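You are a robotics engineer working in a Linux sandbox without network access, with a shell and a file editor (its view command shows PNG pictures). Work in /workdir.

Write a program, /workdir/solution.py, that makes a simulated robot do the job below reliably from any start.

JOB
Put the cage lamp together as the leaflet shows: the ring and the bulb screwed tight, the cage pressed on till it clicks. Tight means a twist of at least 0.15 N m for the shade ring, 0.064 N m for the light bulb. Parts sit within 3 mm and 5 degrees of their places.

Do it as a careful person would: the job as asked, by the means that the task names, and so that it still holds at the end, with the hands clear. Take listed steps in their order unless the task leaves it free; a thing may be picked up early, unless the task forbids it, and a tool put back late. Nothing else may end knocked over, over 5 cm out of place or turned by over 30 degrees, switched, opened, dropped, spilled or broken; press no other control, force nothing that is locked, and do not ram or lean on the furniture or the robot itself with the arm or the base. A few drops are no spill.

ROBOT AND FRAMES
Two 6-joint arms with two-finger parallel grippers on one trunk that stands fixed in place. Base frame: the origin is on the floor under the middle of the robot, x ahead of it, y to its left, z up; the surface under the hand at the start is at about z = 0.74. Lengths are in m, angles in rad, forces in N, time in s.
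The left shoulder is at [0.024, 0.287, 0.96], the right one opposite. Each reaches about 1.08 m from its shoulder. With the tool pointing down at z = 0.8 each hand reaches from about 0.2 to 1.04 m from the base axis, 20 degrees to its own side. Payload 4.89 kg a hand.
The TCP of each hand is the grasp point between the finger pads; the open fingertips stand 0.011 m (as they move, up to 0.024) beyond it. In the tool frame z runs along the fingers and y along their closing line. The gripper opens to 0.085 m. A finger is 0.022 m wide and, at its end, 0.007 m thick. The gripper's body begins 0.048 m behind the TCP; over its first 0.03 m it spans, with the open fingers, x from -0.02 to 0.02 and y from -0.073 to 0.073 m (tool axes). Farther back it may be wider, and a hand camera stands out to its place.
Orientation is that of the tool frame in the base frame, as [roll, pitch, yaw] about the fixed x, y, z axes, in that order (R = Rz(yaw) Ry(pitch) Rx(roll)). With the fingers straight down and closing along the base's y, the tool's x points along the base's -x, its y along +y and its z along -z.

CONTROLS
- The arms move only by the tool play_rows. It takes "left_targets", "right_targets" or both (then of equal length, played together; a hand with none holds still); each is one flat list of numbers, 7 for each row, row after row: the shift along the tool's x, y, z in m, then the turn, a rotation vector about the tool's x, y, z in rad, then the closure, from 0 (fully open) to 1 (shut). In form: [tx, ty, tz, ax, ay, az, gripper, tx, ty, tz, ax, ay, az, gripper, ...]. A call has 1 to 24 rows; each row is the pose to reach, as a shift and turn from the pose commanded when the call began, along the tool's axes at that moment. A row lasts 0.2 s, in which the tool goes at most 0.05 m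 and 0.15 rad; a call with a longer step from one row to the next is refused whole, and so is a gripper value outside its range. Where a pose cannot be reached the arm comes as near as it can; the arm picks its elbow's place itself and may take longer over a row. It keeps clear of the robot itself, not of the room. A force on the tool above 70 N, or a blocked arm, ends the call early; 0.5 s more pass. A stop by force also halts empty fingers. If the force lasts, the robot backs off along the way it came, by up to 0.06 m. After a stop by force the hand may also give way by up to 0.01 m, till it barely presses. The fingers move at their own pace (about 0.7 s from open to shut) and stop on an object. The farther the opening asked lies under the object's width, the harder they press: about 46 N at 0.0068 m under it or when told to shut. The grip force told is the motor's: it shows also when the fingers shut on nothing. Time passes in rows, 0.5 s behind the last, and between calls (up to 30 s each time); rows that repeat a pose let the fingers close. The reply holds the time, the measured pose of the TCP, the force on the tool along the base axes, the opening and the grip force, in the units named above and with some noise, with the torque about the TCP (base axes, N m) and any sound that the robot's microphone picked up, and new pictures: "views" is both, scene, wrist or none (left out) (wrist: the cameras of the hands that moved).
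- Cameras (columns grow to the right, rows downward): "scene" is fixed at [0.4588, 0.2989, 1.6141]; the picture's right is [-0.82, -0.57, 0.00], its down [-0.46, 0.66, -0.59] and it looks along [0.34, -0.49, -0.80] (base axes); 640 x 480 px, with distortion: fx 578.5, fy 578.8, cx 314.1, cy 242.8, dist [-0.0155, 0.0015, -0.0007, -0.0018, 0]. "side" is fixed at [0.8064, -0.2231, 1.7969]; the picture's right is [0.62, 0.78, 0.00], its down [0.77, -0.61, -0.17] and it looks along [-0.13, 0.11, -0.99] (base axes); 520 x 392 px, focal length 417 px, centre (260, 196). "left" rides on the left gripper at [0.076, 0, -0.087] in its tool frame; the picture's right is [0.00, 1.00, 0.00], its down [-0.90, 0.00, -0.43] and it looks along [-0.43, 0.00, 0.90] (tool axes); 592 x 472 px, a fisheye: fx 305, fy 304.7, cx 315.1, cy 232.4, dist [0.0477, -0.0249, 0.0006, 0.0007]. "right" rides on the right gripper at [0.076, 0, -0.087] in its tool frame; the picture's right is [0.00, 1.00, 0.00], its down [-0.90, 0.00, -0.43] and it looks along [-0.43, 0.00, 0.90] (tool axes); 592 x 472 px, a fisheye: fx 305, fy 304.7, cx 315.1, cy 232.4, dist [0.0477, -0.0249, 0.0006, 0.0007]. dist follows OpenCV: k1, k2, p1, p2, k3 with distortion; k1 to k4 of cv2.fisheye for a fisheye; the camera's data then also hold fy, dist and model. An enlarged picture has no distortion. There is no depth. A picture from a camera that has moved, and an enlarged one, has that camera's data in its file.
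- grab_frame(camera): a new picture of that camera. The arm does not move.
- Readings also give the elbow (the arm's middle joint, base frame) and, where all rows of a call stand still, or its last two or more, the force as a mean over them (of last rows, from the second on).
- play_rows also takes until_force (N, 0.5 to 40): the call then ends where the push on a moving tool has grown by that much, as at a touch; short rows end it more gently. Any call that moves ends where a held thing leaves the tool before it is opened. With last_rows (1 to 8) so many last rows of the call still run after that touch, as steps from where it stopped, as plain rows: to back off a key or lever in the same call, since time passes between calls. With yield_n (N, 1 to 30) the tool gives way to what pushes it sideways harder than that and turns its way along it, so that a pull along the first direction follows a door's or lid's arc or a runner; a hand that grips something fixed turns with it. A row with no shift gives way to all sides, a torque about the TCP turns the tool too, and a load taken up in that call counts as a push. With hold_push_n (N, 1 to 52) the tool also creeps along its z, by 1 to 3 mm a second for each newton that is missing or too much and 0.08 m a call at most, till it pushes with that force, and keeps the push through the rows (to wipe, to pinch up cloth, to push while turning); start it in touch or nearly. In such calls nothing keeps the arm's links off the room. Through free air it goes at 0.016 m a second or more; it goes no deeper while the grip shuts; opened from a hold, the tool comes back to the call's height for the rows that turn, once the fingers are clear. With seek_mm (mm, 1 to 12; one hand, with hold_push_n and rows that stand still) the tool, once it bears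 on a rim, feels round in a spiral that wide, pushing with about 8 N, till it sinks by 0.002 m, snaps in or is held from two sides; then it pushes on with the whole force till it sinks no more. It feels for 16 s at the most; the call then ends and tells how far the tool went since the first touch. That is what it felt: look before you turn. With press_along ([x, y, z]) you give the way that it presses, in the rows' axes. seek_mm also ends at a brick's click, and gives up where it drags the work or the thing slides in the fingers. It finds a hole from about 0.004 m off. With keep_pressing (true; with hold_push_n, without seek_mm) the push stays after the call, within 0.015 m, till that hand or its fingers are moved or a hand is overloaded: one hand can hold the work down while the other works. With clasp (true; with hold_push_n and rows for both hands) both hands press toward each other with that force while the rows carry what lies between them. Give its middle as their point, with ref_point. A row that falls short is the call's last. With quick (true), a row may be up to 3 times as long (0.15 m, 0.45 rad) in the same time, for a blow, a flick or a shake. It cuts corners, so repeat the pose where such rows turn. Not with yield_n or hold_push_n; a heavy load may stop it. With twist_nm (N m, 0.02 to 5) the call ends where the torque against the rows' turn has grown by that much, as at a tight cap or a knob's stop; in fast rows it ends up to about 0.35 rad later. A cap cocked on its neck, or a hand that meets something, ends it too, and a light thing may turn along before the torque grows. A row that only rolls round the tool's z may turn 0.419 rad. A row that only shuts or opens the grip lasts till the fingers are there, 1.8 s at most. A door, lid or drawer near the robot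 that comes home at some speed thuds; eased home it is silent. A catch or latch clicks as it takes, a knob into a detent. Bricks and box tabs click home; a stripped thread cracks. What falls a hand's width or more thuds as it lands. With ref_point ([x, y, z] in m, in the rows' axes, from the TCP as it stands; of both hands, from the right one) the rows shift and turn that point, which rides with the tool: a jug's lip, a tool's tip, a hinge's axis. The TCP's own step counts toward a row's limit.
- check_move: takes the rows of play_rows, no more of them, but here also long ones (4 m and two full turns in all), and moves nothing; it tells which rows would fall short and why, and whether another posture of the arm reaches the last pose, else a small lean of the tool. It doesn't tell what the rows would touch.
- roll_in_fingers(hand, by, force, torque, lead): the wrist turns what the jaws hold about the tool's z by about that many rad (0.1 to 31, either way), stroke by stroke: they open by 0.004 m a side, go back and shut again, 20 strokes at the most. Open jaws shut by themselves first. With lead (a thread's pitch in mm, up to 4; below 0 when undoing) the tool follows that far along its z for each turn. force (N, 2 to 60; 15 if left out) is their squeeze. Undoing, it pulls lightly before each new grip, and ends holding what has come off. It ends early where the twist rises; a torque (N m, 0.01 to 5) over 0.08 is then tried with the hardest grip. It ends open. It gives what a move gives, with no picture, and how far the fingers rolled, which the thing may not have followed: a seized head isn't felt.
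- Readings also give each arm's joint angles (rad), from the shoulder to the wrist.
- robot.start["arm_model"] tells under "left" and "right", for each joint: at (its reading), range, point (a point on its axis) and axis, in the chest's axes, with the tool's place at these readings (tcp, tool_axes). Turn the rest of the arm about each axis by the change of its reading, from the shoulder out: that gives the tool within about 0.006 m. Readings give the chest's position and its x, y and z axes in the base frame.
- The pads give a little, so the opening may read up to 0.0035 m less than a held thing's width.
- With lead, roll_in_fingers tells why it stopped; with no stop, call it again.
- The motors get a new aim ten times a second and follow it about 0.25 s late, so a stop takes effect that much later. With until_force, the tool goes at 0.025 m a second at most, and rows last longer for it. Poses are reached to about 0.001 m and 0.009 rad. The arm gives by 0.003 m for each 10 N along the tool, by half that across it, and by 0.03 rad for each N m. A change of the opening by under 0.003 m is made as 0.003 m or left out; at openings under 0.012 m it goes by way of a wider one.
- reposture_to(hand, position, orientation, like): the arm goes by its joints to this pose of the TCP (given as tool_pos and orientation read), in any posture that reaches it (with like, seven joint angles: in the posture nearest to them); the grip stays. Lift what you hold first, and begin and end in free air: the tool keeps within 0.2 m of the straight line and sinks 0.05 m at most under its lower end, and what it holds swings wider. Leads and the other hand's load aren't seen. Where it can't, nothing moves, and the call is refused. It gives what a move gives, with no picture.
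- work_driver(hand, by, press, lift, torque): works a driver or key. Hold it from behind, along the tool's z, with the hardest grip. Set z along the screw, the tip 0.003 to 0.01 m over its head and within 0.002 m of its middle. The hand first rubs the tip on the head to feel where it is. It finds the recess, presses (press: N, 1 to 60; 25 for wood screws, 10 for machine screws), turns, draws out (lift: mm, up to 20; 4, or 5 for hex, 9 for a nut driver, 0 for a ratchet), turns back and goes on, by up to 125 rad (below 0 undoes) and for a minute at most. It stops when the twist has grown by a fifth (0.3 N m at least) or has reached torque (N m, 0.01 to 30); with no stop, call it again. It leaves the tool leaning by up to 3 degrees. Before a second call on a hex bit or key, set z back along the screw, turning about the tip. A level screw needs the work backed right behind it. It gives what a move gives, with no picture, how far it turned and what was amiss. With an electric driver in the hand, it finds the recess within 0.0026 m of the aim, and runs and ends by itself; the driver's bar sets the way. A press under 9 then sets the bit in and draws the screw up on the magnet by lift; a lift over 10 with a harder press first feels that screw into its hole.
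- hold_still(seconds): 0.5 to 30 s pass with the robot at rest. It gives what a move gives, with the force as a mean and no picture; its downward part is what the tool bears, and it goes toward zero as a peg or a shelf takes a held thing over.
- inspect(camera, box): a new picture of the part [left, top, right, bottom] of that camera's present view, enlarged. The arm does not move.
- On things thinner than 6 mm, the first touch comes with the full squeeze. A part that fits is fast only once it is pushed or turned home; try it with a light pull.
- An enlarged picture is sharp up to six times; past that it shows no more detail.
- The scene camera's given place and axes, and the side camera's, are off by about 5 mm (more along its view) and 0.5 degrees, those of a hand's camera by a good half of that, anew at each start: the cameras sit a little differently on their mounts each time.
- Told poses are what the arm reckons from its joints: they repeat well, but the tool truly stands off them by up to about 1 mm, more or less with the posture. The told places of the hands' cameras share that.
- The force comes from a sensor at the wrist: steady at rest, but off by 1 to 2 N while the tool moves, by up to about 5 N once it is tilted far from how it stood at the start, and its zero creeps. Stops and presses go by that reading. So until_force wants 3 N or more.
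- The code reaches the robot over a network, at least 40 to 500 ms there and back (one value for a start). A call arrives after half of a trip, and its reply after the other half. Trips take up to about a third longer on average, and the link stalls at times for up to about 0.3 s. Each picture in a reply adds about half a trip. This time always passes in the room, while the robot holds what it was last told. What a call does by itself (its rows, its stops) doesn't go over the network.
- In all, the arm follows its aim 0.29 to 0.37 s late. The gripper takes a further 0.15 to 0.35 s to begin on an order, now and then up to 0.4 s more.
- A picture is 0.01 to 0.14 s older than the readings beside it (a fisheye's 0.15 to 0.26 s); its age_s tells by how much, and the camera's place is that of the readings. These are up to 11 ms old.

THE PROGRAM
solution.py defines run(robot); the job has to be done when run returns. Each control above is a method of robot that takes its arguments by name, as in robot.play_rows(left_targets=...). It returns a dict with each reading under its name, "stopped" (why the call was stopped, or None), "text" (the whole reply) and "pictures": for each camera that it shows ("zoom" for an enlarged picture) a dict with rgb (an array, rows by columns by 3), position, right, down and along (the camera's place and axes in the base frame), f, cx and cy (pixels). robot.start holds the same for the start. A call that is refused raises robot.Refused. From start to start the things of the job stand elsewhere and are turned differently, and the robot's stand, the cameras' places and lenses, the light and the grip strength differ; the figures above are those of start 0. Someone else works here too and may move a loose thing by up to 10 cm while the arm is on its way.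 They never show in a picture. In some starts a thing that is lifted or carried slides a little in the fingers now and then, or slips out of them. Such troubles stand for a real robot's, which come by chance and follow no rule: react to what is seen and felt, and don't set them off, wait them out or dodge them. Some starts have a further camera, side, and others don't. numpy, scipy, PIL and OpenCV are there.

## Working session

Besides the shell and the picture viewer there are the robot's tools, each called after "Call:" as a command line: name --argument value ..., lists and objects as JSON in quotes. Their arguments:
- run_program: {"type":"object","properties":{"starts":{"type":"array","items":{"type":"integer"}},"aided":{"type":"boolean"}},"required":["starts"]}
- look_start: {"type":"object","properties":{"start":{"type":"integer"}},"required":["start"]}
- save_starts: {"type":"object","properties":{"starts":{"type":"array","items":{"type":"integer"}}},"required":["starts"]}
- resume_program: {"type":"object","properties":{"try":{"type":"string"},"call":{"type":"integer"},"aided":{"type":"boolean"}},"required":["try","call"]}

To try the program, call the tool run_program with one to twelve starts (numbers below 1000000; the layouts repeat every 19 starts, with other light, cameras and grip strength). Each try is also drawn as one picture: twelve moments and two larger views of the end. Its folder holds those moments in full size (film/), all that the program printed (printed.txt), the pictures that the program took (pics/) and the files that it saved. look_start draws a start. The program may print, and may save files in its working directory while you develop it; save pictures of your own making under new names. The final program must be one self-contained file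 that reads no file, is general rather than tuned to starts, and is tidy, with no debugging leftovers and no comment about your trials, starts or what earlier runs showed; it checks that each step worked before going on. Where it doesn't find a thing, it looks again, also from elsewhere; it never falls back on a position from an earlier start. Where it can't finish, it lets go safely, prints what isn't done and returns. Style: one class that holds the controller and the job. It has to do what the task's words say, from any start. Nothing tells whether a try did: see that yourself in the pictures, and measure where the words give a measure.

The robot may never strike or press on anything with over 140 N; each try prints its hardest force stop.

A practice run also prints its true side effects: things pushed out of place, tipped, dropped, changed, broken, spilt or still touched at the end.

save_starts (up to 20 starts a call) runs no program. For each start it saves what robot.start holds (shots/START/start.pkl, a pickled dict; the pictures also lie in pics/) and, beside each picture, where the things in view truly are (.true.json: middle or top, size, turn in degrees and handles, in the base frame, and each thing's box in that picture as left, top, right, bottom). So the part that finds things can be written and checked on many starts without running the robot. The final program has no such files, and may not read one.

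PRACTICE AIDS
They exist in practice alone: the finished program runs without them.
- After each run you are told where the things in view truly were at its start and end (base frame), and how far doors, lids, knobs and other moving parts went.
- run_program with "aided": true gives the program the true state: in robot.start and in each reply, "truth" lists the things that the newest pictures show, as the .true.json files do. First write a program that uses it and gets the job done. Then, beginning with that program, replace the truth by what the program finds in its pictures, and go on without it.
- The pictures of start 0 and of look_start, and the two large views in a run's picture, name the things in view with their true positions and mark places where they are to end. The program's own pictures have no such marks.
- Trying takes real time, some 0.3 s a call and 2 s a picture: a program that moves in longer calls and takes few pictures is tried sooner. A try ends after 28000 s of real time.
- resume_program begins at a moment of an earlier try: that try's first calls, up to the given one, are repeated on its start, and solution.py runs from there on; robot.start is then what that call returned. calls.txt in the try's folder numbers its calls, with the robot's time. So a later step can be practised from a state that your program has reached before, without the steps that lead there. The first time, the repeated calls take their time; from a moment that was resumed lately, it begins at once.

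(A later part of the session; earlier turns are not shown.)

```bash
cd /workdir && cat src/c_fit.py src/d_find.py
```

```text
    # ------------------------------------------------------ fitting shapes

    def distance(self, field, pose, points):
        """How far points lie outside a round thing, from its distance field."""
        local = (points - pose[0]) @ pose[1]
        spot = np.stack([np.hypot(local[..., 0], local[..., 1]), local[..., 2] + 0.03], -1)
        within = np.clip(spot, 0, (np.array(field.shape[::-1]) - 1) * CELL)
        cells = np.round(within / CELL).astype(int)
        return field[cells[..., 1], cells[..., 0]] + np.linalg.norm(spot - within, axis=-1)

    def behind_fingers(self, picture, points):
        """Which points the camera's own gripper hides."""
        local = (points - picture["place"]) @ picture["tool"]
        eye = (picture["position"] - picture["place"]) @ picture["tool"]
        hidden = np.zeros(local.shape[:-1], bool)
        for x in np.linspace(-0.0125, 0.0125, 5):
            share = (eye[0] - x) / np.maximum(eye[0] - local[..., 0], 1e-6)
            y, z = np.abs(eye[1] + share * (local[..., 1] - eye[1])), eye[2] + share * (local[..., 2] - eye[2])
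            inner, outer = finger_sides(picture["opening"], z)
            hidden |= (share < 1) & (z < fingertip(picture["opening"]) + 0.002) & (y > inner - 0.001) & (y < outer + 0.004)
        return hidden

    def outline(self, name, pose, picture, others):
        """Visible edge points of a thing, their normals across the view, and whether each borders black metal."""
        eye = (picture["position"] - pose[0]) @ pose[1]
        points, normals = [], []
        for radius, height in RIMS[name]:
            angles = np.linspace(0, 2 * np.pi, int(min(96, 3000 * radius)), endpoint=False)
            points.append(circle(radius, height, angles))
            normals.append(np.cross(circle(1.0, 0.0, angles + np.pi / 2), eye - points[-1]))
        for profile in PROFILES[name]:
            spots, ways = along(profile, 0.0015 if name == "bulb" else 0.003)
            if name == "bulb":
                ways = unit(cv2.GaussianBlur(ways, (1, 7), 1.2, borderType=cv2.BORDER_REPLICATE))
            keep = ways[:, 1] > 0.05
            angles = np.linspace(0, 2 * np.pi, 73)
            skin = circle(spots[keep, :1], spots[keep, 1:], angles)
            outward = circle(ways[keep, 1:], -ways[keep, :1], angles)
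            grid = np.dstack([skin, outward, ((eye - skin) * outward).sum(2)])
            for first, second in [(grid[:, :-1], grid[:, 1:])] + [(grid[:-1], grid[1:])] * (name == "bulb"):
                grazing = first[..., 6] * second[..., 6] < 0
                first, second = first[grazing], second[grazing]
                between = first + (second - first) * first[:, 6:] / (first[:, 6:] - second[:, 6:])
                points.append(between[:, :3])
                normals.append(between[:, 3:6])
        black = np.zeros(sum(map(len, points)), bool)
        if name == "cage":
            middles, ways = self.wires
            across = unit(np.cross(ways, eye - middles))
            points += [middles + WIRE_RADIUS * across, middles - WIRE_RADIUS * across]
            normals += [across, -across]
            black = np.r_[black, np.ones(2 * len(middles), bool)]
        points, normals = pose[0] + np.vstack(points) @ pose[1].T, unit(np.vstack(normals)) @ pose[1].T
        rays = points[:, None] + unit(picture["position"] - points)[:, None] * np.arange(0.002, 0.09, 0.002)[:, None]
        shown = ~self.behind_fingers(picture, points)
        for other, place in {**others, name: pose}.items():
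            shown &= self.distance(self.solids[other], place, rays).min(1) > (-0.0007 if other == name else 0.0005)
        pixels = project(picture, points)
        shown &= np.all((pixels > 3) & (pixels < np.array(picture["rgb"].shape[1::-1]) - 4), 1)
        return points[shown], normals[shown], black[shown]

    def edge_strength(self, picture, points, normals, black, offsets):
        """How strong an edge lies at each offset along each normal, from 0 to 1."""
        if "smooth" not in picture:
            picture["smooth"] = cv2.GaussianBlur(picture["rgb"].astype(np.float32), (0, 0), 0.7)
        spots = points[:, None] + normals[:, None] * offsets[:, None]
        tangents = np.cross(normals, unit(picture["position"] - points))[:, None]
        colours = sum(sample(picture["smooth"], project(picture, spots + s * tangents)) for s in (-0.0007, 0, 0.0007)) / 3
        pixel = np.linalg.norm(points - picture["position"], axis=1).mean() / picture["f"]
        step = offsets[1] - offsets[0]
        blur = max(1.0, pixel / step)
        slope = np.gradient(gaussian_filter1d(colours, blur, axis=1), axis=1) * 2 * blur
        level = gaussian_filter1d(colours.mean(2), 6 * blur, axis=1) + 25
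        light = slope.mean(2)
        contrast = np.sqrt(light ** 2 + 3 * ((slope - light[..., None]) ** 2).sum(2)) / level
        contrast = np.where(black[:, None], np.maximum(light, 0) / level, contrast)
        return contrast ** 2 / (contrast ** 2 + 0.06 ** 2), contrast

    def edge_rows(self, name, pose, pictures, others, reach):
        """For all edge points: how each follows a change of pose, and the edges found beside it."""
        offsets = np.linspace(-reach, reach, 81)
        middle = pose[0] + pose[1][:, 2] * MIDDLE[name]
        rows = []
        for picture in pictures:
            points, normals, black = self.outline(name, pose, picture, others)
            if len(points):
                rows.append((np.hstack([normals, np.cross(points - middle, normals)]),
                             *self.edge_strength(picture, points, normals, black, offsets)))
        return ([np.concatenate(column) for column in zip(*rows)] if rows else [np.zeros((0, 6))] * 3) + [offsets]

    @staticmethod
    def nearest_edges(strength, contrast, offsets, width):
        """The offset of the best edge near each point, and its weight."""
        peaks = (contrast[:, 1:-1] >= contrast[:, :-2]) & (contrast[:, 1:-1] > contrast[:, 2:])
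        worth = peaks * (strength * contrast ** 0.5)[:, 1:-1] * np.exp(-0.5 * (offsets[1:-1] / width) ** 2)
        rows, best = np.arange(len(worth)), worth.argmax(1) + 1
        before, top, after = (contrast[rows, best + k] for k in (-1, 0, 1))
        between = np.clip(0.5 * (after - before) / np.maximum(2 * top - before - after, 1e-9), -0.5, 0.5)
        found = offsets[best] + between * (offsets[1] - offsets[0])
        return found, strength[rows, best] * (worth.max(1) > 0) / (1 + (found / width) ** 2) ** 2

    def fit(self, name, pose, pictures, shift, tilt, others=None):
        """Fits a thing's shape to the edges in pictures, from a pose that may be off by about shift and tilt.

        Returns the pose and the share of its outline that lies on edges.
        """
        others = others or {}
        spread = np.r_[np.broadcast_to(shift, 3), np.broadcast_to(tilt, 3)] + 1e-7
        pixel = np.mean([np.linalg.norm(pose[0] - p["position"]) / p["f"] for p in pictures])
        random = np.random.default_rng(0)
        total = np.zeros(6)
        for share in (1.0, 0.5, 0.25):
            reach = max(0.002, 2.5 * share * (spread[:3].max() + 0.03 * spread[3:].max()))
            rows, strength, _, offsets = self.edge_rows(name, pose, pictures, others, reach)
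            if len(rows) < 20:
                return pose, 0.0
            strength = gaussian_filter1d(strength, 1.5, axis=1) - 0.7 * gaussian_filter1d(strength, 8, axis=1)
            mean, scatter = np.zeros(6), np.diag((share * spread) ** 2)
            for count in (1200, 400, 400, 300):
                tries = mean + random.standard_normal((count, 6)) @ np.linalg.cholesky(scatter).T
                cells = np.clip((tries @ rows.T / reach + 1) * 40 + 0.5, 0, 80).astype(int)
                scores = strength[np.arange(len(rows)), cells].mean(1) - 0.001 * (((total + tries) / spread) ** 2).sum(1)
                best = tries[np.argsort(-scores)[:25]]
                mean, scatter = best[:8].mean(0), np.cov(best.T) + np.diag((0.05 * share * spread) ** 2)
            pose, total = changed(name, pose, mean), total + mean
        for width in (0.001, 0.0007, 0.0005, 0.0005):
            width = max(width, 1.2 * pixel)
            rows, strength, contrast, offsets = self.edge_rows(name, pose, pictures, others, 4 * width)
            if len(rows) < 20:
                return pose, 0.0
            found, weight = self.nearest_edges(strength, contrast, offsets, width)
            prior = (2 * width / spread) ** 2
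            change = np.linalg.solve(rows.T * weight @ rows + np.diag(prior), rows.T @ (weight * found) - prior * total)
            pose, total = changed(name, pose, change), total + change
        return pose, float(weight.mean())

    def calibrate(self, hand, pictures, base):
        """Finds how a hand's camera sits on its mount from views of the socket. Returns the base's pose and the fit."""
        spread = np.array([0.003] * 3 + [0.005] * 3 + [0.01] * 3)
        rims = []
        for picture in pictures:
            pose, score = self.fit("base", base, [picture], 0.004, 0.004)
            rims.append((pose[0] + UP * SOCKET_TOP - picture["position"]) @ picture["axes"] if score > 0.3 else None)
        pairs = [(picture, rim) for picture, rim in zip(pictures, rims) if rim is not None]

        def misses(x):
            off = [(base[0] + x[6:] + UP * SOCKET_TOP - self.mounted(picture, x[:6])["position"]) @ picture["axes"] - rim
                   for picture, rim in pairs]
            flat = [o - 0.8 * unit(rim) * np.dot(o, unit(rim)) for o, (_, rim) in zip(off, pairs)]
            return np.r_[np.ravel(flat) / 0.0002, x / spread]

        best = least_squares(misses, np.zeros(9), x_scale=spread, loss="soft_l1").x
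        miss = np.abs(misses(best)[:-9]).max() * 0.0002 if len(pairs) >= len(pictures) - 1 else np.inf
        return best[:6], (base[0] + best[6:], base[1]), miss

    # ------------------------------------------------------ finding things

    def in_view(self, picture, points):
        pixels = project(picture, points)
        inside = np.all((pixels > 2) & (pixels < np.array(picture["rgb"].shape[1::-1]) - 3), -1)
        ahead = unit(points - picture["position"]) @ picture["axes"][:, 2] > 0.55
        return inside & ahead & ~self.behind_fingers(picture, points)

    def colours(self, picture):
        """Maps of how well each pixel matches each colour, judged against the colour of the table top."""
        if "colours" not in picture:
            red, green, blue = np.log(picture["rgb"].astype(np.float32) + 6).transpose(2, 0, 1)
            tones = cv2.GaussianBlur(np.dstack([(red + green + blue) / 3, red - blue, green - (red + blue) / 2]), (0, 0), 0.6)
            spots = GRID[28:100:2, ::2].reshape(-1, 3) + UP * self.table
            spots = spots[self.in_view(picture, spots) & (np.abs(spots[:, 1] - picture["position"][1]) < 0.25)]
            seen = sample(tones, project(picture, spots))
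            tones -= np.median(seen[seen[:, 0] > np.median(seen[:, 0])], 0)
            wood = (tones[..., 0] > -0.65) & (np.abs(tones[..., 1] - 0.05) < 0.15) & (np.abs(tones[..., 2]) < 0.018)
            near = cv2.GaussianBlur(np.dstack([tones, np.ones_like(red)]) * wood[..., None], (0, 0), 22)
            light, warm, green = (tones - near[..., :3] / (near[..., 3:] + 0.03)).transpose(2, 0, 1)
            hue = warm + 4 * green
            hollow = cv2.morphologyEx(light, cv2.MORPH_BLACKHAT, np.ones((11, 11), np.uint8))
            picture["colours"] = {
                "white": expit((-hue - 0.11) / 0.025) * expit((light + 0.4) / 0.07),
                "brass": expit((warm - 0.28) / 0.05) * expit((green - 0.055) / 0.015),
                "wood": expit((warm - 0.22) / 0.04) * expit((light + 1.0) / 0.1),
                "green": expit((green - 0.12) / 0.03) * expit((-warm - 0.12) / 0.05),
                "black": expit((-light - 1.05) / 0.1),
                "wire": cv2.dilate(np.clip(hollow / 0.5, 0, 1) * expit((-light - 0.6) / 0.1), np.ones((3, 3), np.uint8)),
                "bare": expit((hue + 0.16) / 0.02) * expit((light + 0.6) / 0.05) * expit((0.25 - warm) / 0.03)
                * expit((green + 0.024) / 0.003),
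            }
        return picture["colours"]

    def share(self, picture, colour, points):
        """The share of points, along their last axis but one, that show a colour."""
        return sample(self.colours(picture)[colour], project(picture, points)).mean(-1)

    def body_marks(self, name):
        """Marks that tell the way a thing points: (colour, points in its own frame, weight)."""
        if name == "cage":
            return [("wire", circle(0.0305, 0.0045, np.arange(24) * np.pi / 12), 0.5), ("wire", self.wires[0], 0.7),
                    ("wire", circle(0.042, np.array([[0.01], [0.04], [0.07]]), [0, np.pi]).reshape(-1, 3), -0.4)]
        if name == "bulb":
            spots, ways = along(PROFILES[name][0][1:], 0.004)
            inside, outside = (spots + gap * ways[:, ::-1] * [1, -1] for gap in (-0.0025, 0.0035))
            inside = circle(inside[:, :1], inside[:, 1:], [0, np.pi]).reshape(-1, 3)
            outside = circle(outside[:, :1], outside[:, 1:], [0, np.pi]).reshape(-1, 3)
            return [("white", inside[inside[:, 2] > 0.027], 1.2), ("white", outside, -1.2),
                    ("bare", inside[inside[:, 2] < 0.022], -0.1)]
        return []

    def guesses(self, name, picture, rests):
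        """Likely poses of a thing in a wide view, each with its worth."""
        key, circles = MARKS[name]
        found = []
        for tilt, height in rests:
            spots = GRID.reshape(-1, 3) + UP * (self.table + height)
            spots = spots[self.in_view(picture, spots)]
            spots = spots[self.leaflet_distance(spots) > 0]
            worth = np.zeros(len(spots))
            for colour, radius, rise, weight in circles:
                worth += weight * self.share(picture, colour, spots[:, None] + circle(radius, rise, np.arange(12) * np.pi / 6))
                spots, worth = spots[worth > 0.15], worth[worth > 0.15]
            rays = unit(spots - picture["position"])
            if name != "cage":
                worth[self.leaflet_distance(spots - rays * height / rays[:, 2:]) < 0] -= 0.5
            sights = spots[:, None] + rays[:, None] * np.arange(-0.25, 0.01, 0.005)[:, None]
            for other in self.things.keys() & {"base", "sleeve"} - {name}:
                if name not in self.on_lamp:
                    worth[self.distance(self.solids[other], self.things[other], sights).min(1) < 0.002] -= 0.5
            yaws = np.arange(0, 2 * np.pi, 0.07) if tilt else np.zeros(1)
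            turns = turn(UP * yaws[:, None]) @ turn([0, tilt, 0]) @ turn(UP * np.pi / 2)
            for k in np.argsort(-worth)[:20]:
                feet = spots[k] - turns[:, :, 2] * key
                total = np.full(len(yaws), worth[k])
                for colour, points, weight in self.body_marks(name):
                    total += weight * self.share(picture, colour, feet[:, None] + points @ turns.transpose(0, 2, 1))
                found.append((float(total.max()), (feet[total.argmax()], turns[total.argmax()])))
        return found

    def blob_worth(self, name, picture, keys):
        """How well a picture shows a part's colour round each key point, and none of it farther out."""
        colour, _, inner, outer = BLOBS[name]
        rounds = circle(1.0, 0.0, np.arange(12) * np.pi / 6) @ axes(keys - picture["position"], heading(0)).transpose(0, 2, 1)
        return self.share(picture, colour, keys[:, None] + inner * rounds) \
            - 0.7 * self.share(picture, colour, keys[:, None] + outer * rounds)

    def over_views(self, name, pictures, keys, judge):
        """The mean of a judgement of key points over the pictures that show them, less their way from the last known place."""
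        total, count = np.zeros(len(keys)), np.full(len(keys), 0.1)
        for picture in pictures:
            shown = self.in_view(picture, keys)
            if shown.any():
                total[shown] += judge(picture, shown)
            count += shown
        return total / count - np.linalg.norm((keys - self.strays[name])[:, :2], axis=1)

    def cover(self, picture, points):
        """Which pixels lie within the outline of a group of points."""
        mask = np.zeros(picture["rgb"].shape[:2], np.uint8)
        if self.in_view(picture, points).any():
            cv2.fillConvexPoly(mask, cv2.convexHull(np.round(project(picture, points)).astype(np.int32)), 1)
        return mask > 0

    def without_known(self, name, picture):
        """The picture with the map of a part's colour cleared of what is known to be something else."""
        colour, maps, others = BLOBS[name][0], self.colours(picture), self.around(name)
        tones = maps[colour].copy()
        if colour == "white" and "shade" in others:
            bowl = self.cover(picture, others["shade"][0] + circle(0.072, 0.037, np.arange(24) * np.pi / 12))
            tones[bowl] = ((1 - maps["green"]) * (1 - maps["black"]))[bowl]
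        for other, pose in others.items():
            if any(mark[0] == colour for mark in MARKS[other][1]):
                points = part_balls(other, pose)[:, :3]
                if other == "base":
                    points = points[points[:, 2] > pose[0][2] + max(0.025, *self.on_lamp.values())]
                tones[self.cover(picture, points)] = 0
        if self.leaflet is not None:
            foot, rotation, half = self.leaflet
            face = np.array([(0.37 * rise, side, rise) for rise in (0, 0.14, 0.27) for side in np.linspace(-half, half, 7)])
            tones[self.cover(picture, foot + face @ rotation.T)] = 0
        return dict(picture, colours={**maps, colour: tones})

    def stray_guesses(self, name, wide_views):
        """Likely poses of a part that may lie any way up, also on other things, each with its worth."""
        colour, key = BLOBS[name][:2]
        pictures = [self.without_known(name, view) for view in wide_views]
        balls = part_balls(name, (-key * UP, np.eye(3)))[::3]
        marks = self.body_marks(name) or [(colour, balls[:, :3] * 0.93 + UP * key, 1.0)]
        keys = (GRID[::2, ::2, None] + UP * (self.table + np.arange(0.01, 0.18, 0.008))[:, None]).reshape(-1, 3)
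        gap = np.min(self.room(np.zeros((1, 4)), keys, np.eye(3), [name]), 0)
        keys = keys[(gap > 0) & (gap < np.linalg.norm(balls[:, :3], axis=1).max()) & (self.leaflet_distance(keys) > 0.02)]
        worth = self.over_views(name, pictures, keys, lambda picture, shown: self.blob_worth(name, picture, keys[shown]))
        keys, ways = keys[np.argsort(-worth)[:100]], np.zeros((100, 3))

        def judge(picture, shown):
            turns = axes(ways[shown], np.cross(ways[shown], keys[shown] - picture["position"])).transpose(0, 2, 1)
            return self.blob_worth(name, picture, keys[shown]) + sum(
                weight * self.share(picture, tone, keys[shown, None] + (points - UP * key) @ turns) for tone, points, weight in marks)

        random = np.random.default_rng(0)
        for spread in (0.3, 0.3, 0.15, 0.08):
            keys, ways = np.repeat(keys, 30, 0), np.repeat(ways, 30, 0)
            keys, ways = keys + random.normal(0, 0.012 * spread, keys.shape), unit(ways + random.normal(0, spread, keys.shape))
            if name in TUBES:
                ways *= np.sign(ways[:, 2:])
            support = np.min(self.room(balls, keys, axes(ways, heading(0)), [name]), 0)
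            worth = self.over_views(name, pictures, keys, judge) - 30 * np.maximum(np.abs(support + 0.002) - 0.006, 0)
            order = np.argsort(-worth)
            kinds = np.unique(np.round(np.c_[keys / 0.03, ways / 0.3])[order], axis=0, return_index=True)[1]
            best = order[np.sort(kinds)[:100]]
            keys, ways, worth = keys[best], ways[best], worth[best]
        return [(value, (at - way * key, axes(way, heading(0))), [p for p in pictures if self.in_view(p, at)])
                for value, at, way in zip(worth, keys, ways) if value > LEAST_STRAY_WORTH]

    def likeliest(self, name, guesses):
        """The few best guesses that differ from one another, and from a place where the thing was looked for in vain."""
        kept = []
        for _, pose, views in sorted(guesses, key=lambda guess: -guess[0]):
            others = [other for other, _ in kept] + ([self.doubted[name]] if name in self.doubted else [])
            same = any(np.linalg.norm(p[0] - pose[0]) < 0.025 and p[1][:, 2] @ pose[1][:, 2] > 0.95 for p in others)
            if not same and len(kept) < (5 if pose[1][2, 2] > 0.99 else 4):
                kept.append((pose, views))
        return kept

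    def fit_in_full(self, name, pose, pictures, tilt):
        """A fit whose score is lowered where other things would hide much of the outline."""
        others = self.around(name)
        pose, score = self.fit(name, pose, pictures, 0.004, tilt, others)
        shown, whole = (sum(len(self.outline(name, pose, p, hiding)[0]) for p in pictures) for hiding in (others, {}))
        return pose, score * min(1.0, 1.4 * shown / max(whole, 1))

    def recognise(self, name, wide_views, close_views=(), rests=None):
        """The pose of a thing in these pictures, or None."""
        found = [(worth, pose, [view]) for view in wide_views for worth, pose in self.guesses(name, view, rests or RESTS[name])
                 if worth > LEAST_WORTH[name]]
        if close_views:
            found.append((max([guess[0] for guess in found], default=0), self.things[name], close_views))
        stray = name in self.strays and name not in self.on_lamp
        guesses = self.likeliest(name, found) + (self.likeliest(name, self.stray_guesses(name, wide_views)) if stray else [])
        tilt = 0.12 if stray or name in STARTS else 0.02
        fits = [self.fit_in_full(name, start, close_views or views, tilt) for pose, views in guesses for start in starts(name, pose)]
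        pose, score = max(fits, key=lambda fit: fit[1], default=(None, 0.0))
        self.debug = (max([g[0] for g in found], default=0), score, len(guesses))
        if score < LEAST_SCORE[name]:
            return None
        return flipped(name, pose) if name in TUBES and pose[1][2, 2] < 0 else pose

    def around(self, name):
        """The known things that may hide a thing."""
        others = dict(self.things)
        if self.held:
            others[self.held["name"]] = self.held_pose()
        others.pop(name, None)
        return others

    def leaflet_distance(self, points):
        """How far points lie outside the leaflet, which stands as a tent."""
        if self.leaflet is None:
            return np.ones(points.shape[:-1])
        foot, rotation, half = self.leaflet
        back, side, rise = np.moveaxis((points - foot) @ rotation, -1, 0)
        beyond = np.stack([0.94 * (np.abs(back - 0.1) - 0.1) + 0.34 * rise, np.abs(side) - half, rise - 0.27])
        return np.linalg.norm(np.maximum(beyond, 0), axis=0) + np.minimum(beyond.max(0), 0)

    def map_table(self, pictures):
        """Finds the bare parts of the table and the leaflet's foot in wide views."""
        spots = GRID + UP * self.table
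        nearest = np.argmin([np.linalg.norm(spots - p["position"], axis=2) + ~self.in_view(p, spots) for p in pictures], 0)
        bare, white = (np.choose(nearest, [self.share(p, colour, spots[:, :, None]) * self.in_view(p, spots) for p in pictures]) > 0.5
                       for colour in ("bare", "white"))
        self.note_bare(cv2.medianBlur(bare.astype(np.uint8), 5))
        paper = cv2.morphologyEx((white & (GRID[..., 0] > 0.9)).astype(np.uint8), cv2.MORPH_CLOSE, np.ones((3, 3), np.uint8))
        _, labels, stats, _ = cv2.connectedComponentsWithStats(paper)
        large = np.isin(labels, 1 + np.flatnonzero(stats[1:, cv2.CC_STAT_AREA] > 200))
        front = spots[large.argmax(0), np.arange(large.shape[1])][large.any(0)]
        if len(front) > 25:
            lines = [(heading(yaw) @ spot, yaw) for yaw in np.arange(-0.5, 0.5, 0.01) for spot in front[::4]]
            offset, yaw = max(lines, key=lambda line: np.sum(np.abs(front @ heading(line[1]) - line[0]) < GRID_STEP))
            ends = front[np.abs(front @ heading(yaw) - offset) < 2 * GRID_STEP][[0, -1]]
            seen = np.linalg.norm(ends[1] - ends[0]) / 2
            self.leaflet = (ends.mean(0) - 0.004 * heading(yaw), turn(UP * yaw), max(seen, LEAFLET_WIDTH - seen) + 0.004)
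```

```bash
cd /workdir && cat src/e_plan.py src/f_look.py
```

```text
    # ------------------------------------------------------------ planning

    def room(self, balls, places, tools, skip=()):
        """With balls carried to each pose: their gap to the nearest thing, and their height over table and boards."""
        points = places[..., None, :] + balls[:, :3] @ np.swapaxes(tools, -1, -2)
        gap = self.leaflet_distance(points)
        for name, pose in self.things.items():
            if name not in skip:
                gap = np.minimum(gap, self.distance(self.hulls[name], pose, points))
        return (gap - balls[:, 3]).min(-1), (points[..., 2] - self.floor(points) - balls[:, 3]).min(-1)

    def floor(self, points):
        """The height of the table, or of a board where one may lie, under points."""
        cells = np.clip(np.round((points - GRID[0, 0])[..., :2] / GRID_STEP).astype(int), 0, np.array(GRID.shape[:2]) - 1)
        return self.table + BOARD * (self.bare[cells[..., 0], cells[..., 1]] < 0.012)

    def reaches(self, hand, place, tool, spare=0.1):
        """Whether the arm reaches a pose with its wrist and forearm clear of everything."""
        joints = self.solve(hand, place, tool, spare)
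        if joints is None:
            return False
        elbow, first, second = self.forward(hand, joints)[3][3:6]
        balls = np.c_[np.vstack([np.linspace(elbow, first, 6), second]), np.full(7, 0.065)]
        return min(self.room(balls, np.zeros(3), np.eye(3))) > 0.01

    def held_pose(self):
        return compose(self.pose(self.hand), self.held["pose"])

    def load_balls(self):
        """Balls that cover the working hand and what it holds."""
        balls = hand_balls(self.reading[self.hand + "_width"])
        return np.vstack([balls, part_balls(self.held["name"], self.held["pose"])]) if self.held else balls

    def carry_low(self, toward):
        """Carries the held part level toward a place as far as the way is free, so that a fall would be short."""
        start, tool = self.pose(self.hand)
        line = np.linspace(start, np.r_[toward[:2], start[2]], 40)
        gap, height = self.room(self.load_balls(), line, tool)
        open_way = np.minimum.accumulate(np.minimum(gap, height)) > 0.01
        part = line[:, None] + part_balls(self.held["name"], self.held["pose"])[:, :3] @ tool.T
        off_lamp = np.linalg.norm((part - self.things["base"][0])[..., :2], axis=2).min(1) > 0.12
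        for k in np.flatnonzero(open_way & off_lamp & (gap > 0.02))[::-1]:
            if self.reaches(self.hand, line[k], tool):
                self.move(self.hand, line[k], step=0.02)
                break

    def travel(self, place, tool):
        """Takes the working hand to a pose over whatever stands between, no higher than it has to."""
        hand, balls = self.hand, self.load_balls()
        start = self.pose(hand)[0]
        tools = self.swing(hand, place, tool)
        line = np.linspace(start, place, len(tools))
        for height in np.arange(line[:, 2].min(), 1.15, 0.01):
            line[:, 2] = np.maximum(np.linspace(max(start[2], height), max(place[2], height), len(tools)), height)
            if np.min(self.room(balls, line, tools)) > 0.012:
                break
        legs = [(line[0], tools[0])] * int(line[0, 2] > start[2] + 0.002) + [(line[-1], tool)] * int(line[-1, 2] > place[2] + 0.002)
        for at, to in legs + [(place, tool)]:
            if self.move(hand, at, to)["stopped"]:
                break
        at, now = self.pose(hand)
        if np.linalg.norm(at - place) > 0.005 or not np.allclose(now, tool, atol=0.05):
            raise RuntimeError(f"the {hand} hand didn't get where it was sent")

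    def grips(self, name, pose):
        """All grips on a part that keep clear of other things, the best first."""
        found = []
        for (radius, height), width, leans, backs, extra in GRIPS[name]:
            rolls = np.arange(0, 2 * np.pi - 0.01, np.pi / 24)
            roll, lean, side, back = (v.ravel() for v in np.meshgrid(rolls, leans, (-1, 1), backs))
            z = -circle(np.sin(lean), np.cos(lean), roll)
            y = circle(side, 0.0, roll + np.pi / 2)
            tools = pose[1] @ np.stack([np.cross(y, z), y, z], -1)
            places = pose[0] + (circle(radius, height, roll + np.pi / 2) - back[:, None] * z) @ pose[1].T
            tilt = np.arccos(np.clip(-tools[:, 2, 2], -1, 1))
            in_sight = tools @ unit(CAMERA_PLACE) @ pose[1][:, 2] < (0.45 if name == "bulb" else 0.85)
            direct = (lean < MOST_LEAN) & in_sight & (extra == 0)
            cost = extra + 30 * back + 0.01 * tools[:, 0, 0] + tilt ** 2 + np.where(direct, lean ** 2, 3 + tilt ** 2)
            if name == "cage":
                cost += 0.4 + 0.4 * np.cos(6 * roll)
            body = (part_balls(name, pose)[:, :3] - places[:, None]) @ tools
            fits = (tilt < 0.95) & ~np.any((body[..., 2] < -0.045) & (np.abs(body[..., 0]) < 0.023), 1)
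            places, tools, cost, direct = (v[fits] for v in (places, tools, cost, direct))
            over = self.room(hand_balls(width), places, tools, self.things)[1]
            for slack in (0.018, 0.009):
                balls = hand_balls(width + slack)
                gap = np.min([self.room(balls, places - way * tools[:, :, 2], tools, [name])[0]
                              for way in (0, 0.02, STAND_OFF)], 0)
                low = np.minimum(over, self.room(balls, places, tools, self.things)[1])
                total = cost + 0.4 * (slack < 0.01) + 80 * np.maximum(0.008 - gap, 0)
                found += [dict(cost=total[k], place=places[k], tool=tools[k], width=width, opening=width + slack,
                               direct=direct[k]) for k in np.flatnonzero((gap > 0.002) & (low > 0.002))]
        return sorted(found, key=lambda grip: grip["cost"])

    def choose_grip(self, name, pose):
        """The best grip that a hand reaches and, unless it is only for turning the part round, can put on the lamp."""
        hands = sorted(HANDS, key=lambda hand: np.linalg.norm(pose[0] - self.shoulder(hand)))
        grips = [grip for grip in self.grips(name, pose)
                 if not any(np.linalg.norm(grip["place"] - place) < 0.008 and angle_between(grip["tool"][:, 2], tool[:, 2]) < 0.2
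                            and abs(grip["tool"][:, 1] @ tool[:, 1]) > 0.97 for place, tool in self.failed_grips)]
        for hand in hands:
            for grip in grips:
                place, tool = grip["place"], grip["tool"]
                if self.reaches(hand, place, tool) and self.solve(hand, place - STAND_OFF * tool[:, 2], tool, 0.05) is not None \
                        and self.solve(hand, place + 0.04 * UP, tool, 0.05) is not None:
                    if name != "base" and grip["direct"]:
                        if self.turn_on_lamp(hand, name, compose(inverse((place, tool)), pose), grip["width"]) is None:
                            continue
                    return dict(grip, hand=hand)
        return None

    def turn_on_lamp(self, hand, name, held, width):
        """How to turn a held part about the upright so that the hand can put it on the lamp; None if no way does."""
        foot = self.things["base"][0]
        turns = turn(UP * np.arange(0, 2 * np.pi, np.pi / 12)[:, None])
        tools = turns @ held[1].T
        places = foot + UP * LOOSE[name] - tools @ held[0]
        balls = hand_balls(width + 0.014)
        gap = np.min([self.room(balls, places - way * tools[:, :, 2], tools, self.on_lamp)[0] for way in (0, 0.05)], 0)
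        gap = np.minimum(gap, self.room(balls, places, tools)[0] + 0.01)
        out = self.outward(hand, foot)
        now = self.pose(hand)[1]
        cost = (places - 0.24 * tools[:, :, 2] - foot) @ out * 8 + 40 * np.maximum(0.02 - gap, 0) - 0.1 * (tools * now).sum((1, 2))
        for k in np.argsort(cost):
            top = places[k] + UP * (HOVER[name][0] - LOOSE[name] + 0.015)
            if gap[k] > 0.005 and self.reaches(hand, places[k], tools[k], 0.25) and self.reaches(hand, top, tools[k], 0.15):
                return turns[k]
        return None

    def note_bare(self, bare):
        """Keeps, for each cell of the grid, how far the table is bare round it."""
        self.bare = cv2.distanceTransform(bare.astype(np.uint8), cv2.DIST_L2, 5) * GRID_STEP

    def work_place(self):
        """The nearest place for the base where it stands flat, both arms reach it and the parts leave room."""
        spots = GRID + UP * self.table
        cost = np.linalg.norm(spots - self.things["base"][0], axis=2) + 200 * np.maximum(0.074 - self.bare, 0)
        cost += 50 * np.maximum(0.72 - spots[..., 0], 0) + 20 * np.maximum(0.16 - self.leaflet_distance(spots), 0)
        for hand in HANDS:
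            cost += 10 * np.maximum(np.linalg.norm((spots - self.shoulder(hand))[..., :2], axis=2) - 0.82, 0)
        for name in self.things.keys() - self.on_lamp.keys():
            gap = self.distance(self.hulls[name], self.things[name], spots + 0.03 * UP)
            cost += 4 * np.maximum((0.1 if name in ("sleeve", "shade") else 0.16) - gap, 0)
        return spots.reshape(-1, 3)[cost.argmin()]

    def resting_pose(self):
        """A pose on the table for the held part, from which it can be taken again for the lamp."""
        hand, name = self.hand, self.held["name"]
        if name in TUBES and self.held["pose"][1][2, 2] > 0:
            self.held["pose"] = flipped(name, self.held["pose"])
        foot, rotation = self.held_pose()
        lying = self.held["pose"][1][2, 2] > -0.6 if name in TUBES else rotation[2, 2] < 0.8 or name == "bulb"
        tilt = LYING[name] if lying else 0.0
        rotation = turn(unit(np.cross(UP, rotation[:, 2])) * tilt) @ upright(rotation)
        behind = rotation[:, 2] if lying else -rotation @ self.held["pose"][1][2]
        balls = np.vstack([hand_balls(self.held["width"] + 0.014), part_balls(name, self.held["pose"])])
        spots = GRID[::5, ::5].reshape(-1, 3) + UP * self.table
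        cost = np.linalg.norm(spots - foot, axis=1) + 2 * np.maximum(0.06 - self.bare[::5, ::5].ravel(), 0)
        cost += 3 * np.maximum(np.linalg.norm((spots - self.shoulder(hand))[:, :2], axis=1) - 0.78, 0)
        cost += 3 * np.maximum(np.abs(spots[:, 1]) - 0.38, 0) + 10 * np.maximum(0.72 - spots[:, 0], 0)
        gap = self.room(np.array([[0, 0, 0.03, 0.0]]), spots, np.eye(3))[0]
        cost += 3 * np.maximum(0.1 - gap, 0)
        for k in np.argsort(cost)[:40]:
            for yaw in (2.2, -2.2, 2.6, -2.6, 1.7, -1.7):
                turned = turn_between(unit(behind * [1, 1, 0]), turn(UP * yaw) @ self.outward(hand, spots[k])) @ rotation
                pose = (spots[k] - turned[:, 2] * MIDDLE[name], turned)
                pose = (pose[0] + UP * (self.floor(spots[k]) - part_balls(name, pose)[:, 2].min()), turned)
                place, tool = compose(pose, inverse(self.held["pose"]))
                if self.room(balls, place, tool)[0] > 0.012 and self.reaches(hand, place, tool) \
                        and self.reaches(hand, place - STAND_OFF * tool[:, 2], tool):
                    grip = self.choose_grip(name, pose)
                    if grip and (grip["direct"] or name in TUBES and grip["cost"] < 6):
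                        return pose
        raise RuntimeError(f"there is no room to put the {name} down")

    # ------------------------------------------------------------- looking

    def use(self, hand):
        """Makes a hand the working one, once the other is out of the way."""
        if self.hand not in (hand, None):
            self.park()
        self.hand = hand

    def park(self):
        if self.hand:
            self.travel(np.array([0.56, self.shoulder(self.hand)[1], 1.02]), pointing_down())

    def look_at(self, middle, yaw, distance=0.24):
        """Brings the working hand's camera over a point, leaning the tool as far as reach and room demand."""
        out = self.outward(self.hand, middle)
        for lean in np.arange(0, 0.9, 0.1):
            tool = turn(np.cross(out, UP) * lean) @ axes(-UP, -turn(UP * yaw) @ out)
            place = middle - tool @ (CAMERA_PLACE + distance * unit([-0.25, 0, 1]))
            if self.room(hand_balls(FULL_OPENING), place, tool)[0] > 0.02 and self.reaches(self.hand, place, tool, 0.15):
                return self.travel(place, tool)
        raise RuntimeError("a thing lies out of reach")

    def note(self, pictures, names):
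        """Brings the places of loose things up to date from wide views."""
        for name in sorted(names, key=lambda name: name in self.strays):
            pose = self.recognise(name, pictures)
            if pose is not None and np.linalg.norm(pose[0] - self.things.get(name, pose)[0]) < FARTHEST_MOVE:
                self.things[name] = pose
        if "bulb" in names and "bulb" in self.things and self.things["bulb"][1][2, 2] > 0.9:
            self.things["holder"] = (self.things["bulb"][0], np.eye(3))

    def loose(self):
        return [name for name in PROFILES if name not in self.on_lamp and not (self.held and name == self.held["name"])]

    def survey(self):
        """Looks over the table until the lamp and all loose parts are found."""
        wanted = {"base", *self.loose()} - {"holder"}
        for name in self.loose():
            self.things.pop(name, None)
        found_lamp = False
        for x, y, z, lean, yaw in SURVEY_VIEWS:
            pictures = []
            for hand, side in zip(HANDS, (1, -1)):
                self.hand = hand
                self.set_opening(hand, FULL_OPENING)
                self.travel(np.array([x, side * y, z]), turn([0, -lean, 0]) @ pointing_down(-side * yaw))
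                pictures.append(self.wide_view(hand))
                if y < 0.25:
                    self.park()
            if not self.bare.any():
                self.map_table(pictures)
            found_lamp = found_lamp or self.find_lamp(pictures)
            self.note(pictures, [name for name in self.loose() if name not in self.things])
            if found_lamp and wanted <= self.things.keys():
                break
        self.things, self.doubted = {**self.doubted, **self.things}, {}
        for self.hand in HANDS:
            self.park()
        self.hand = None
        if "base" not in self.things:
            raise RuntimeError("the base isn't in sight")

    def set_lamp(self, foot):
        for name, height in self.on_lamp.items():
            rotation = self.things[name][1] if name in self.things else np.eye(3)
            self.things[name] = (foot + UP * height, upright(rotation))

    def find_lamp(self, pictures):
        """Finds the lamp, as far as it is built, in wide views."""
        name = "shade" if "shade" in self.on_lamp else "base"
        known, self.things = self.things, {other: pose for other, pose in self.things.items() if other not in self.on_lamp}
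        pose = self.recognise(name, pictures, rests=[(0, SEAT[name] + MARKS[name][0])])
        self.things = known
        if pose is not None:
            self.set_lamp(np.r_[pose[0][:2], self.table])
        return pose is not None

    def view_of(self, name, pose):
        return self.close_view(self.hand, middle_of(name, pose), VIEW[name][1])

    def locate(self, name):
        """Finds a loose thing exactly, from close by, and notes anew where the others round it lie."""
        for _ in range(3):
            if name not in self.things:
                break
            key = middle_of(name, self.things[name])
            self.use(min(HANDS, key=lambda hand: np.linalg.norm(key - self.shoulder(hand))))
            self.set_opening(self.hand, FULL_OPENING)
            wide, close = [], []
            for yaw in (-0.8, 0.8) if name in STARTS or name in self.strays else (0,):
                self.look_at(key, yaw)
                wide.append(self.wide_view(self.hand))
                close.append(self.view_of(name, self.things[name]))
            pose = self.recognise(name, wide, close)
            if pose is not None and np.linalg.norm(middle_of(name, pose) - key) < 0.02:
                self.things[name] = pose
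                self.note(wide, [other for other in self.things.keys() - {name, *self.on_lamp}
                                 if np.linalg.norm(self.things[other][0] - key) < 0.25])
                return pose
            self.note(wide, [name])
            if np.linalg.norm(middle_of(name, self.things[name]) - key) < 0.005:
                self.doubted[name] = self.things.pop(name)
        self.strays.setdefault(name, GRID.mean((0, 1)))
        raise RuntimeError(f"the {name} isn't in sight")

    def refit(self, name, pose, shift, tilt):
        """Fits a thing anew in a close view from where the hand is, with a wider search if it fits badly."""
        views, others = [self.view_of(name, pose)], self.around(name)
        best, score = self.fit(name, pose, views, shift, tilt, others)
        for start in starts(name, pose):
            if score < LEAST_SCORE[name] + 0.15:
                other, worth = self.fit(name, start, views, 0.006, 0.15, others)
                if worth > score + 0.04:
                    best, score = other, worth
        if score < LEAST_SCORE[name]:
            raise RuntimeError(f"the {name} is no longer where it was")
        return best

    def sight_lamp(self):
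        """Finds the lamp's axis exactly, by the socket or, once that is covered, by the ring."""
        name = "ring" if "bulb" in self.on_lamp else "base"
        pose = self.things[name]
        picture = self.close_view(self.hand, self.things["base"][0] + UP * 0.075, 0.04)
        for _ in range(2):
            pose, score = self.fit(name, pose, [picture], [0.003, 0.003, 0.001], 0.002, self.around(name))
            self.set_lamp(pose[0] - UP * self.on_lamp[name])
        if score < 0.27:
            raise RuntimeError("the lamp is no longer where it was")
        return self.things["base"][0]

    def sight_held(self):
        """Finds how the held part sits in the fingers."""
        pose = self.refit(self.held["name"], self.held_pose(), 0.003, 0.06)
        self.held["pose"] = compose(inverse(self.pose(self.hand)), pose)

    def calibrate_camera(self, hand):
        """Looks at the socket from all round to learn how a hand's camera sits."""
        self.use(hand)
        self.set_opening(hand, FULL_OPENING)
        top = self.things["base"][0] + UP * SOCKET_TOP
        out = self.outward(hand, top)
        pictures = []
        for yaw, height, lean, way in CALIBRATION_VIEWS:
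            tool = turn(np.cross(turn(UP * way) @ out, UP) * lean) @ axes(-UP, -turn(UP * yaw) @ out)
            self.travel(top - height * tool[:, 2], tool)
            pictures.append(self.close_view(hand, top, 0.035))
        mount, base, miss = self.calibrate(hand, pictures, self.things["base"])
        if miss > 0.001:
            raise RuntimeError(f"the {hand} camera's views of the socket don't agree")
        self.mount[hand], self.table = mount, base[0][2]
        self.set_lamp(base[0])
```

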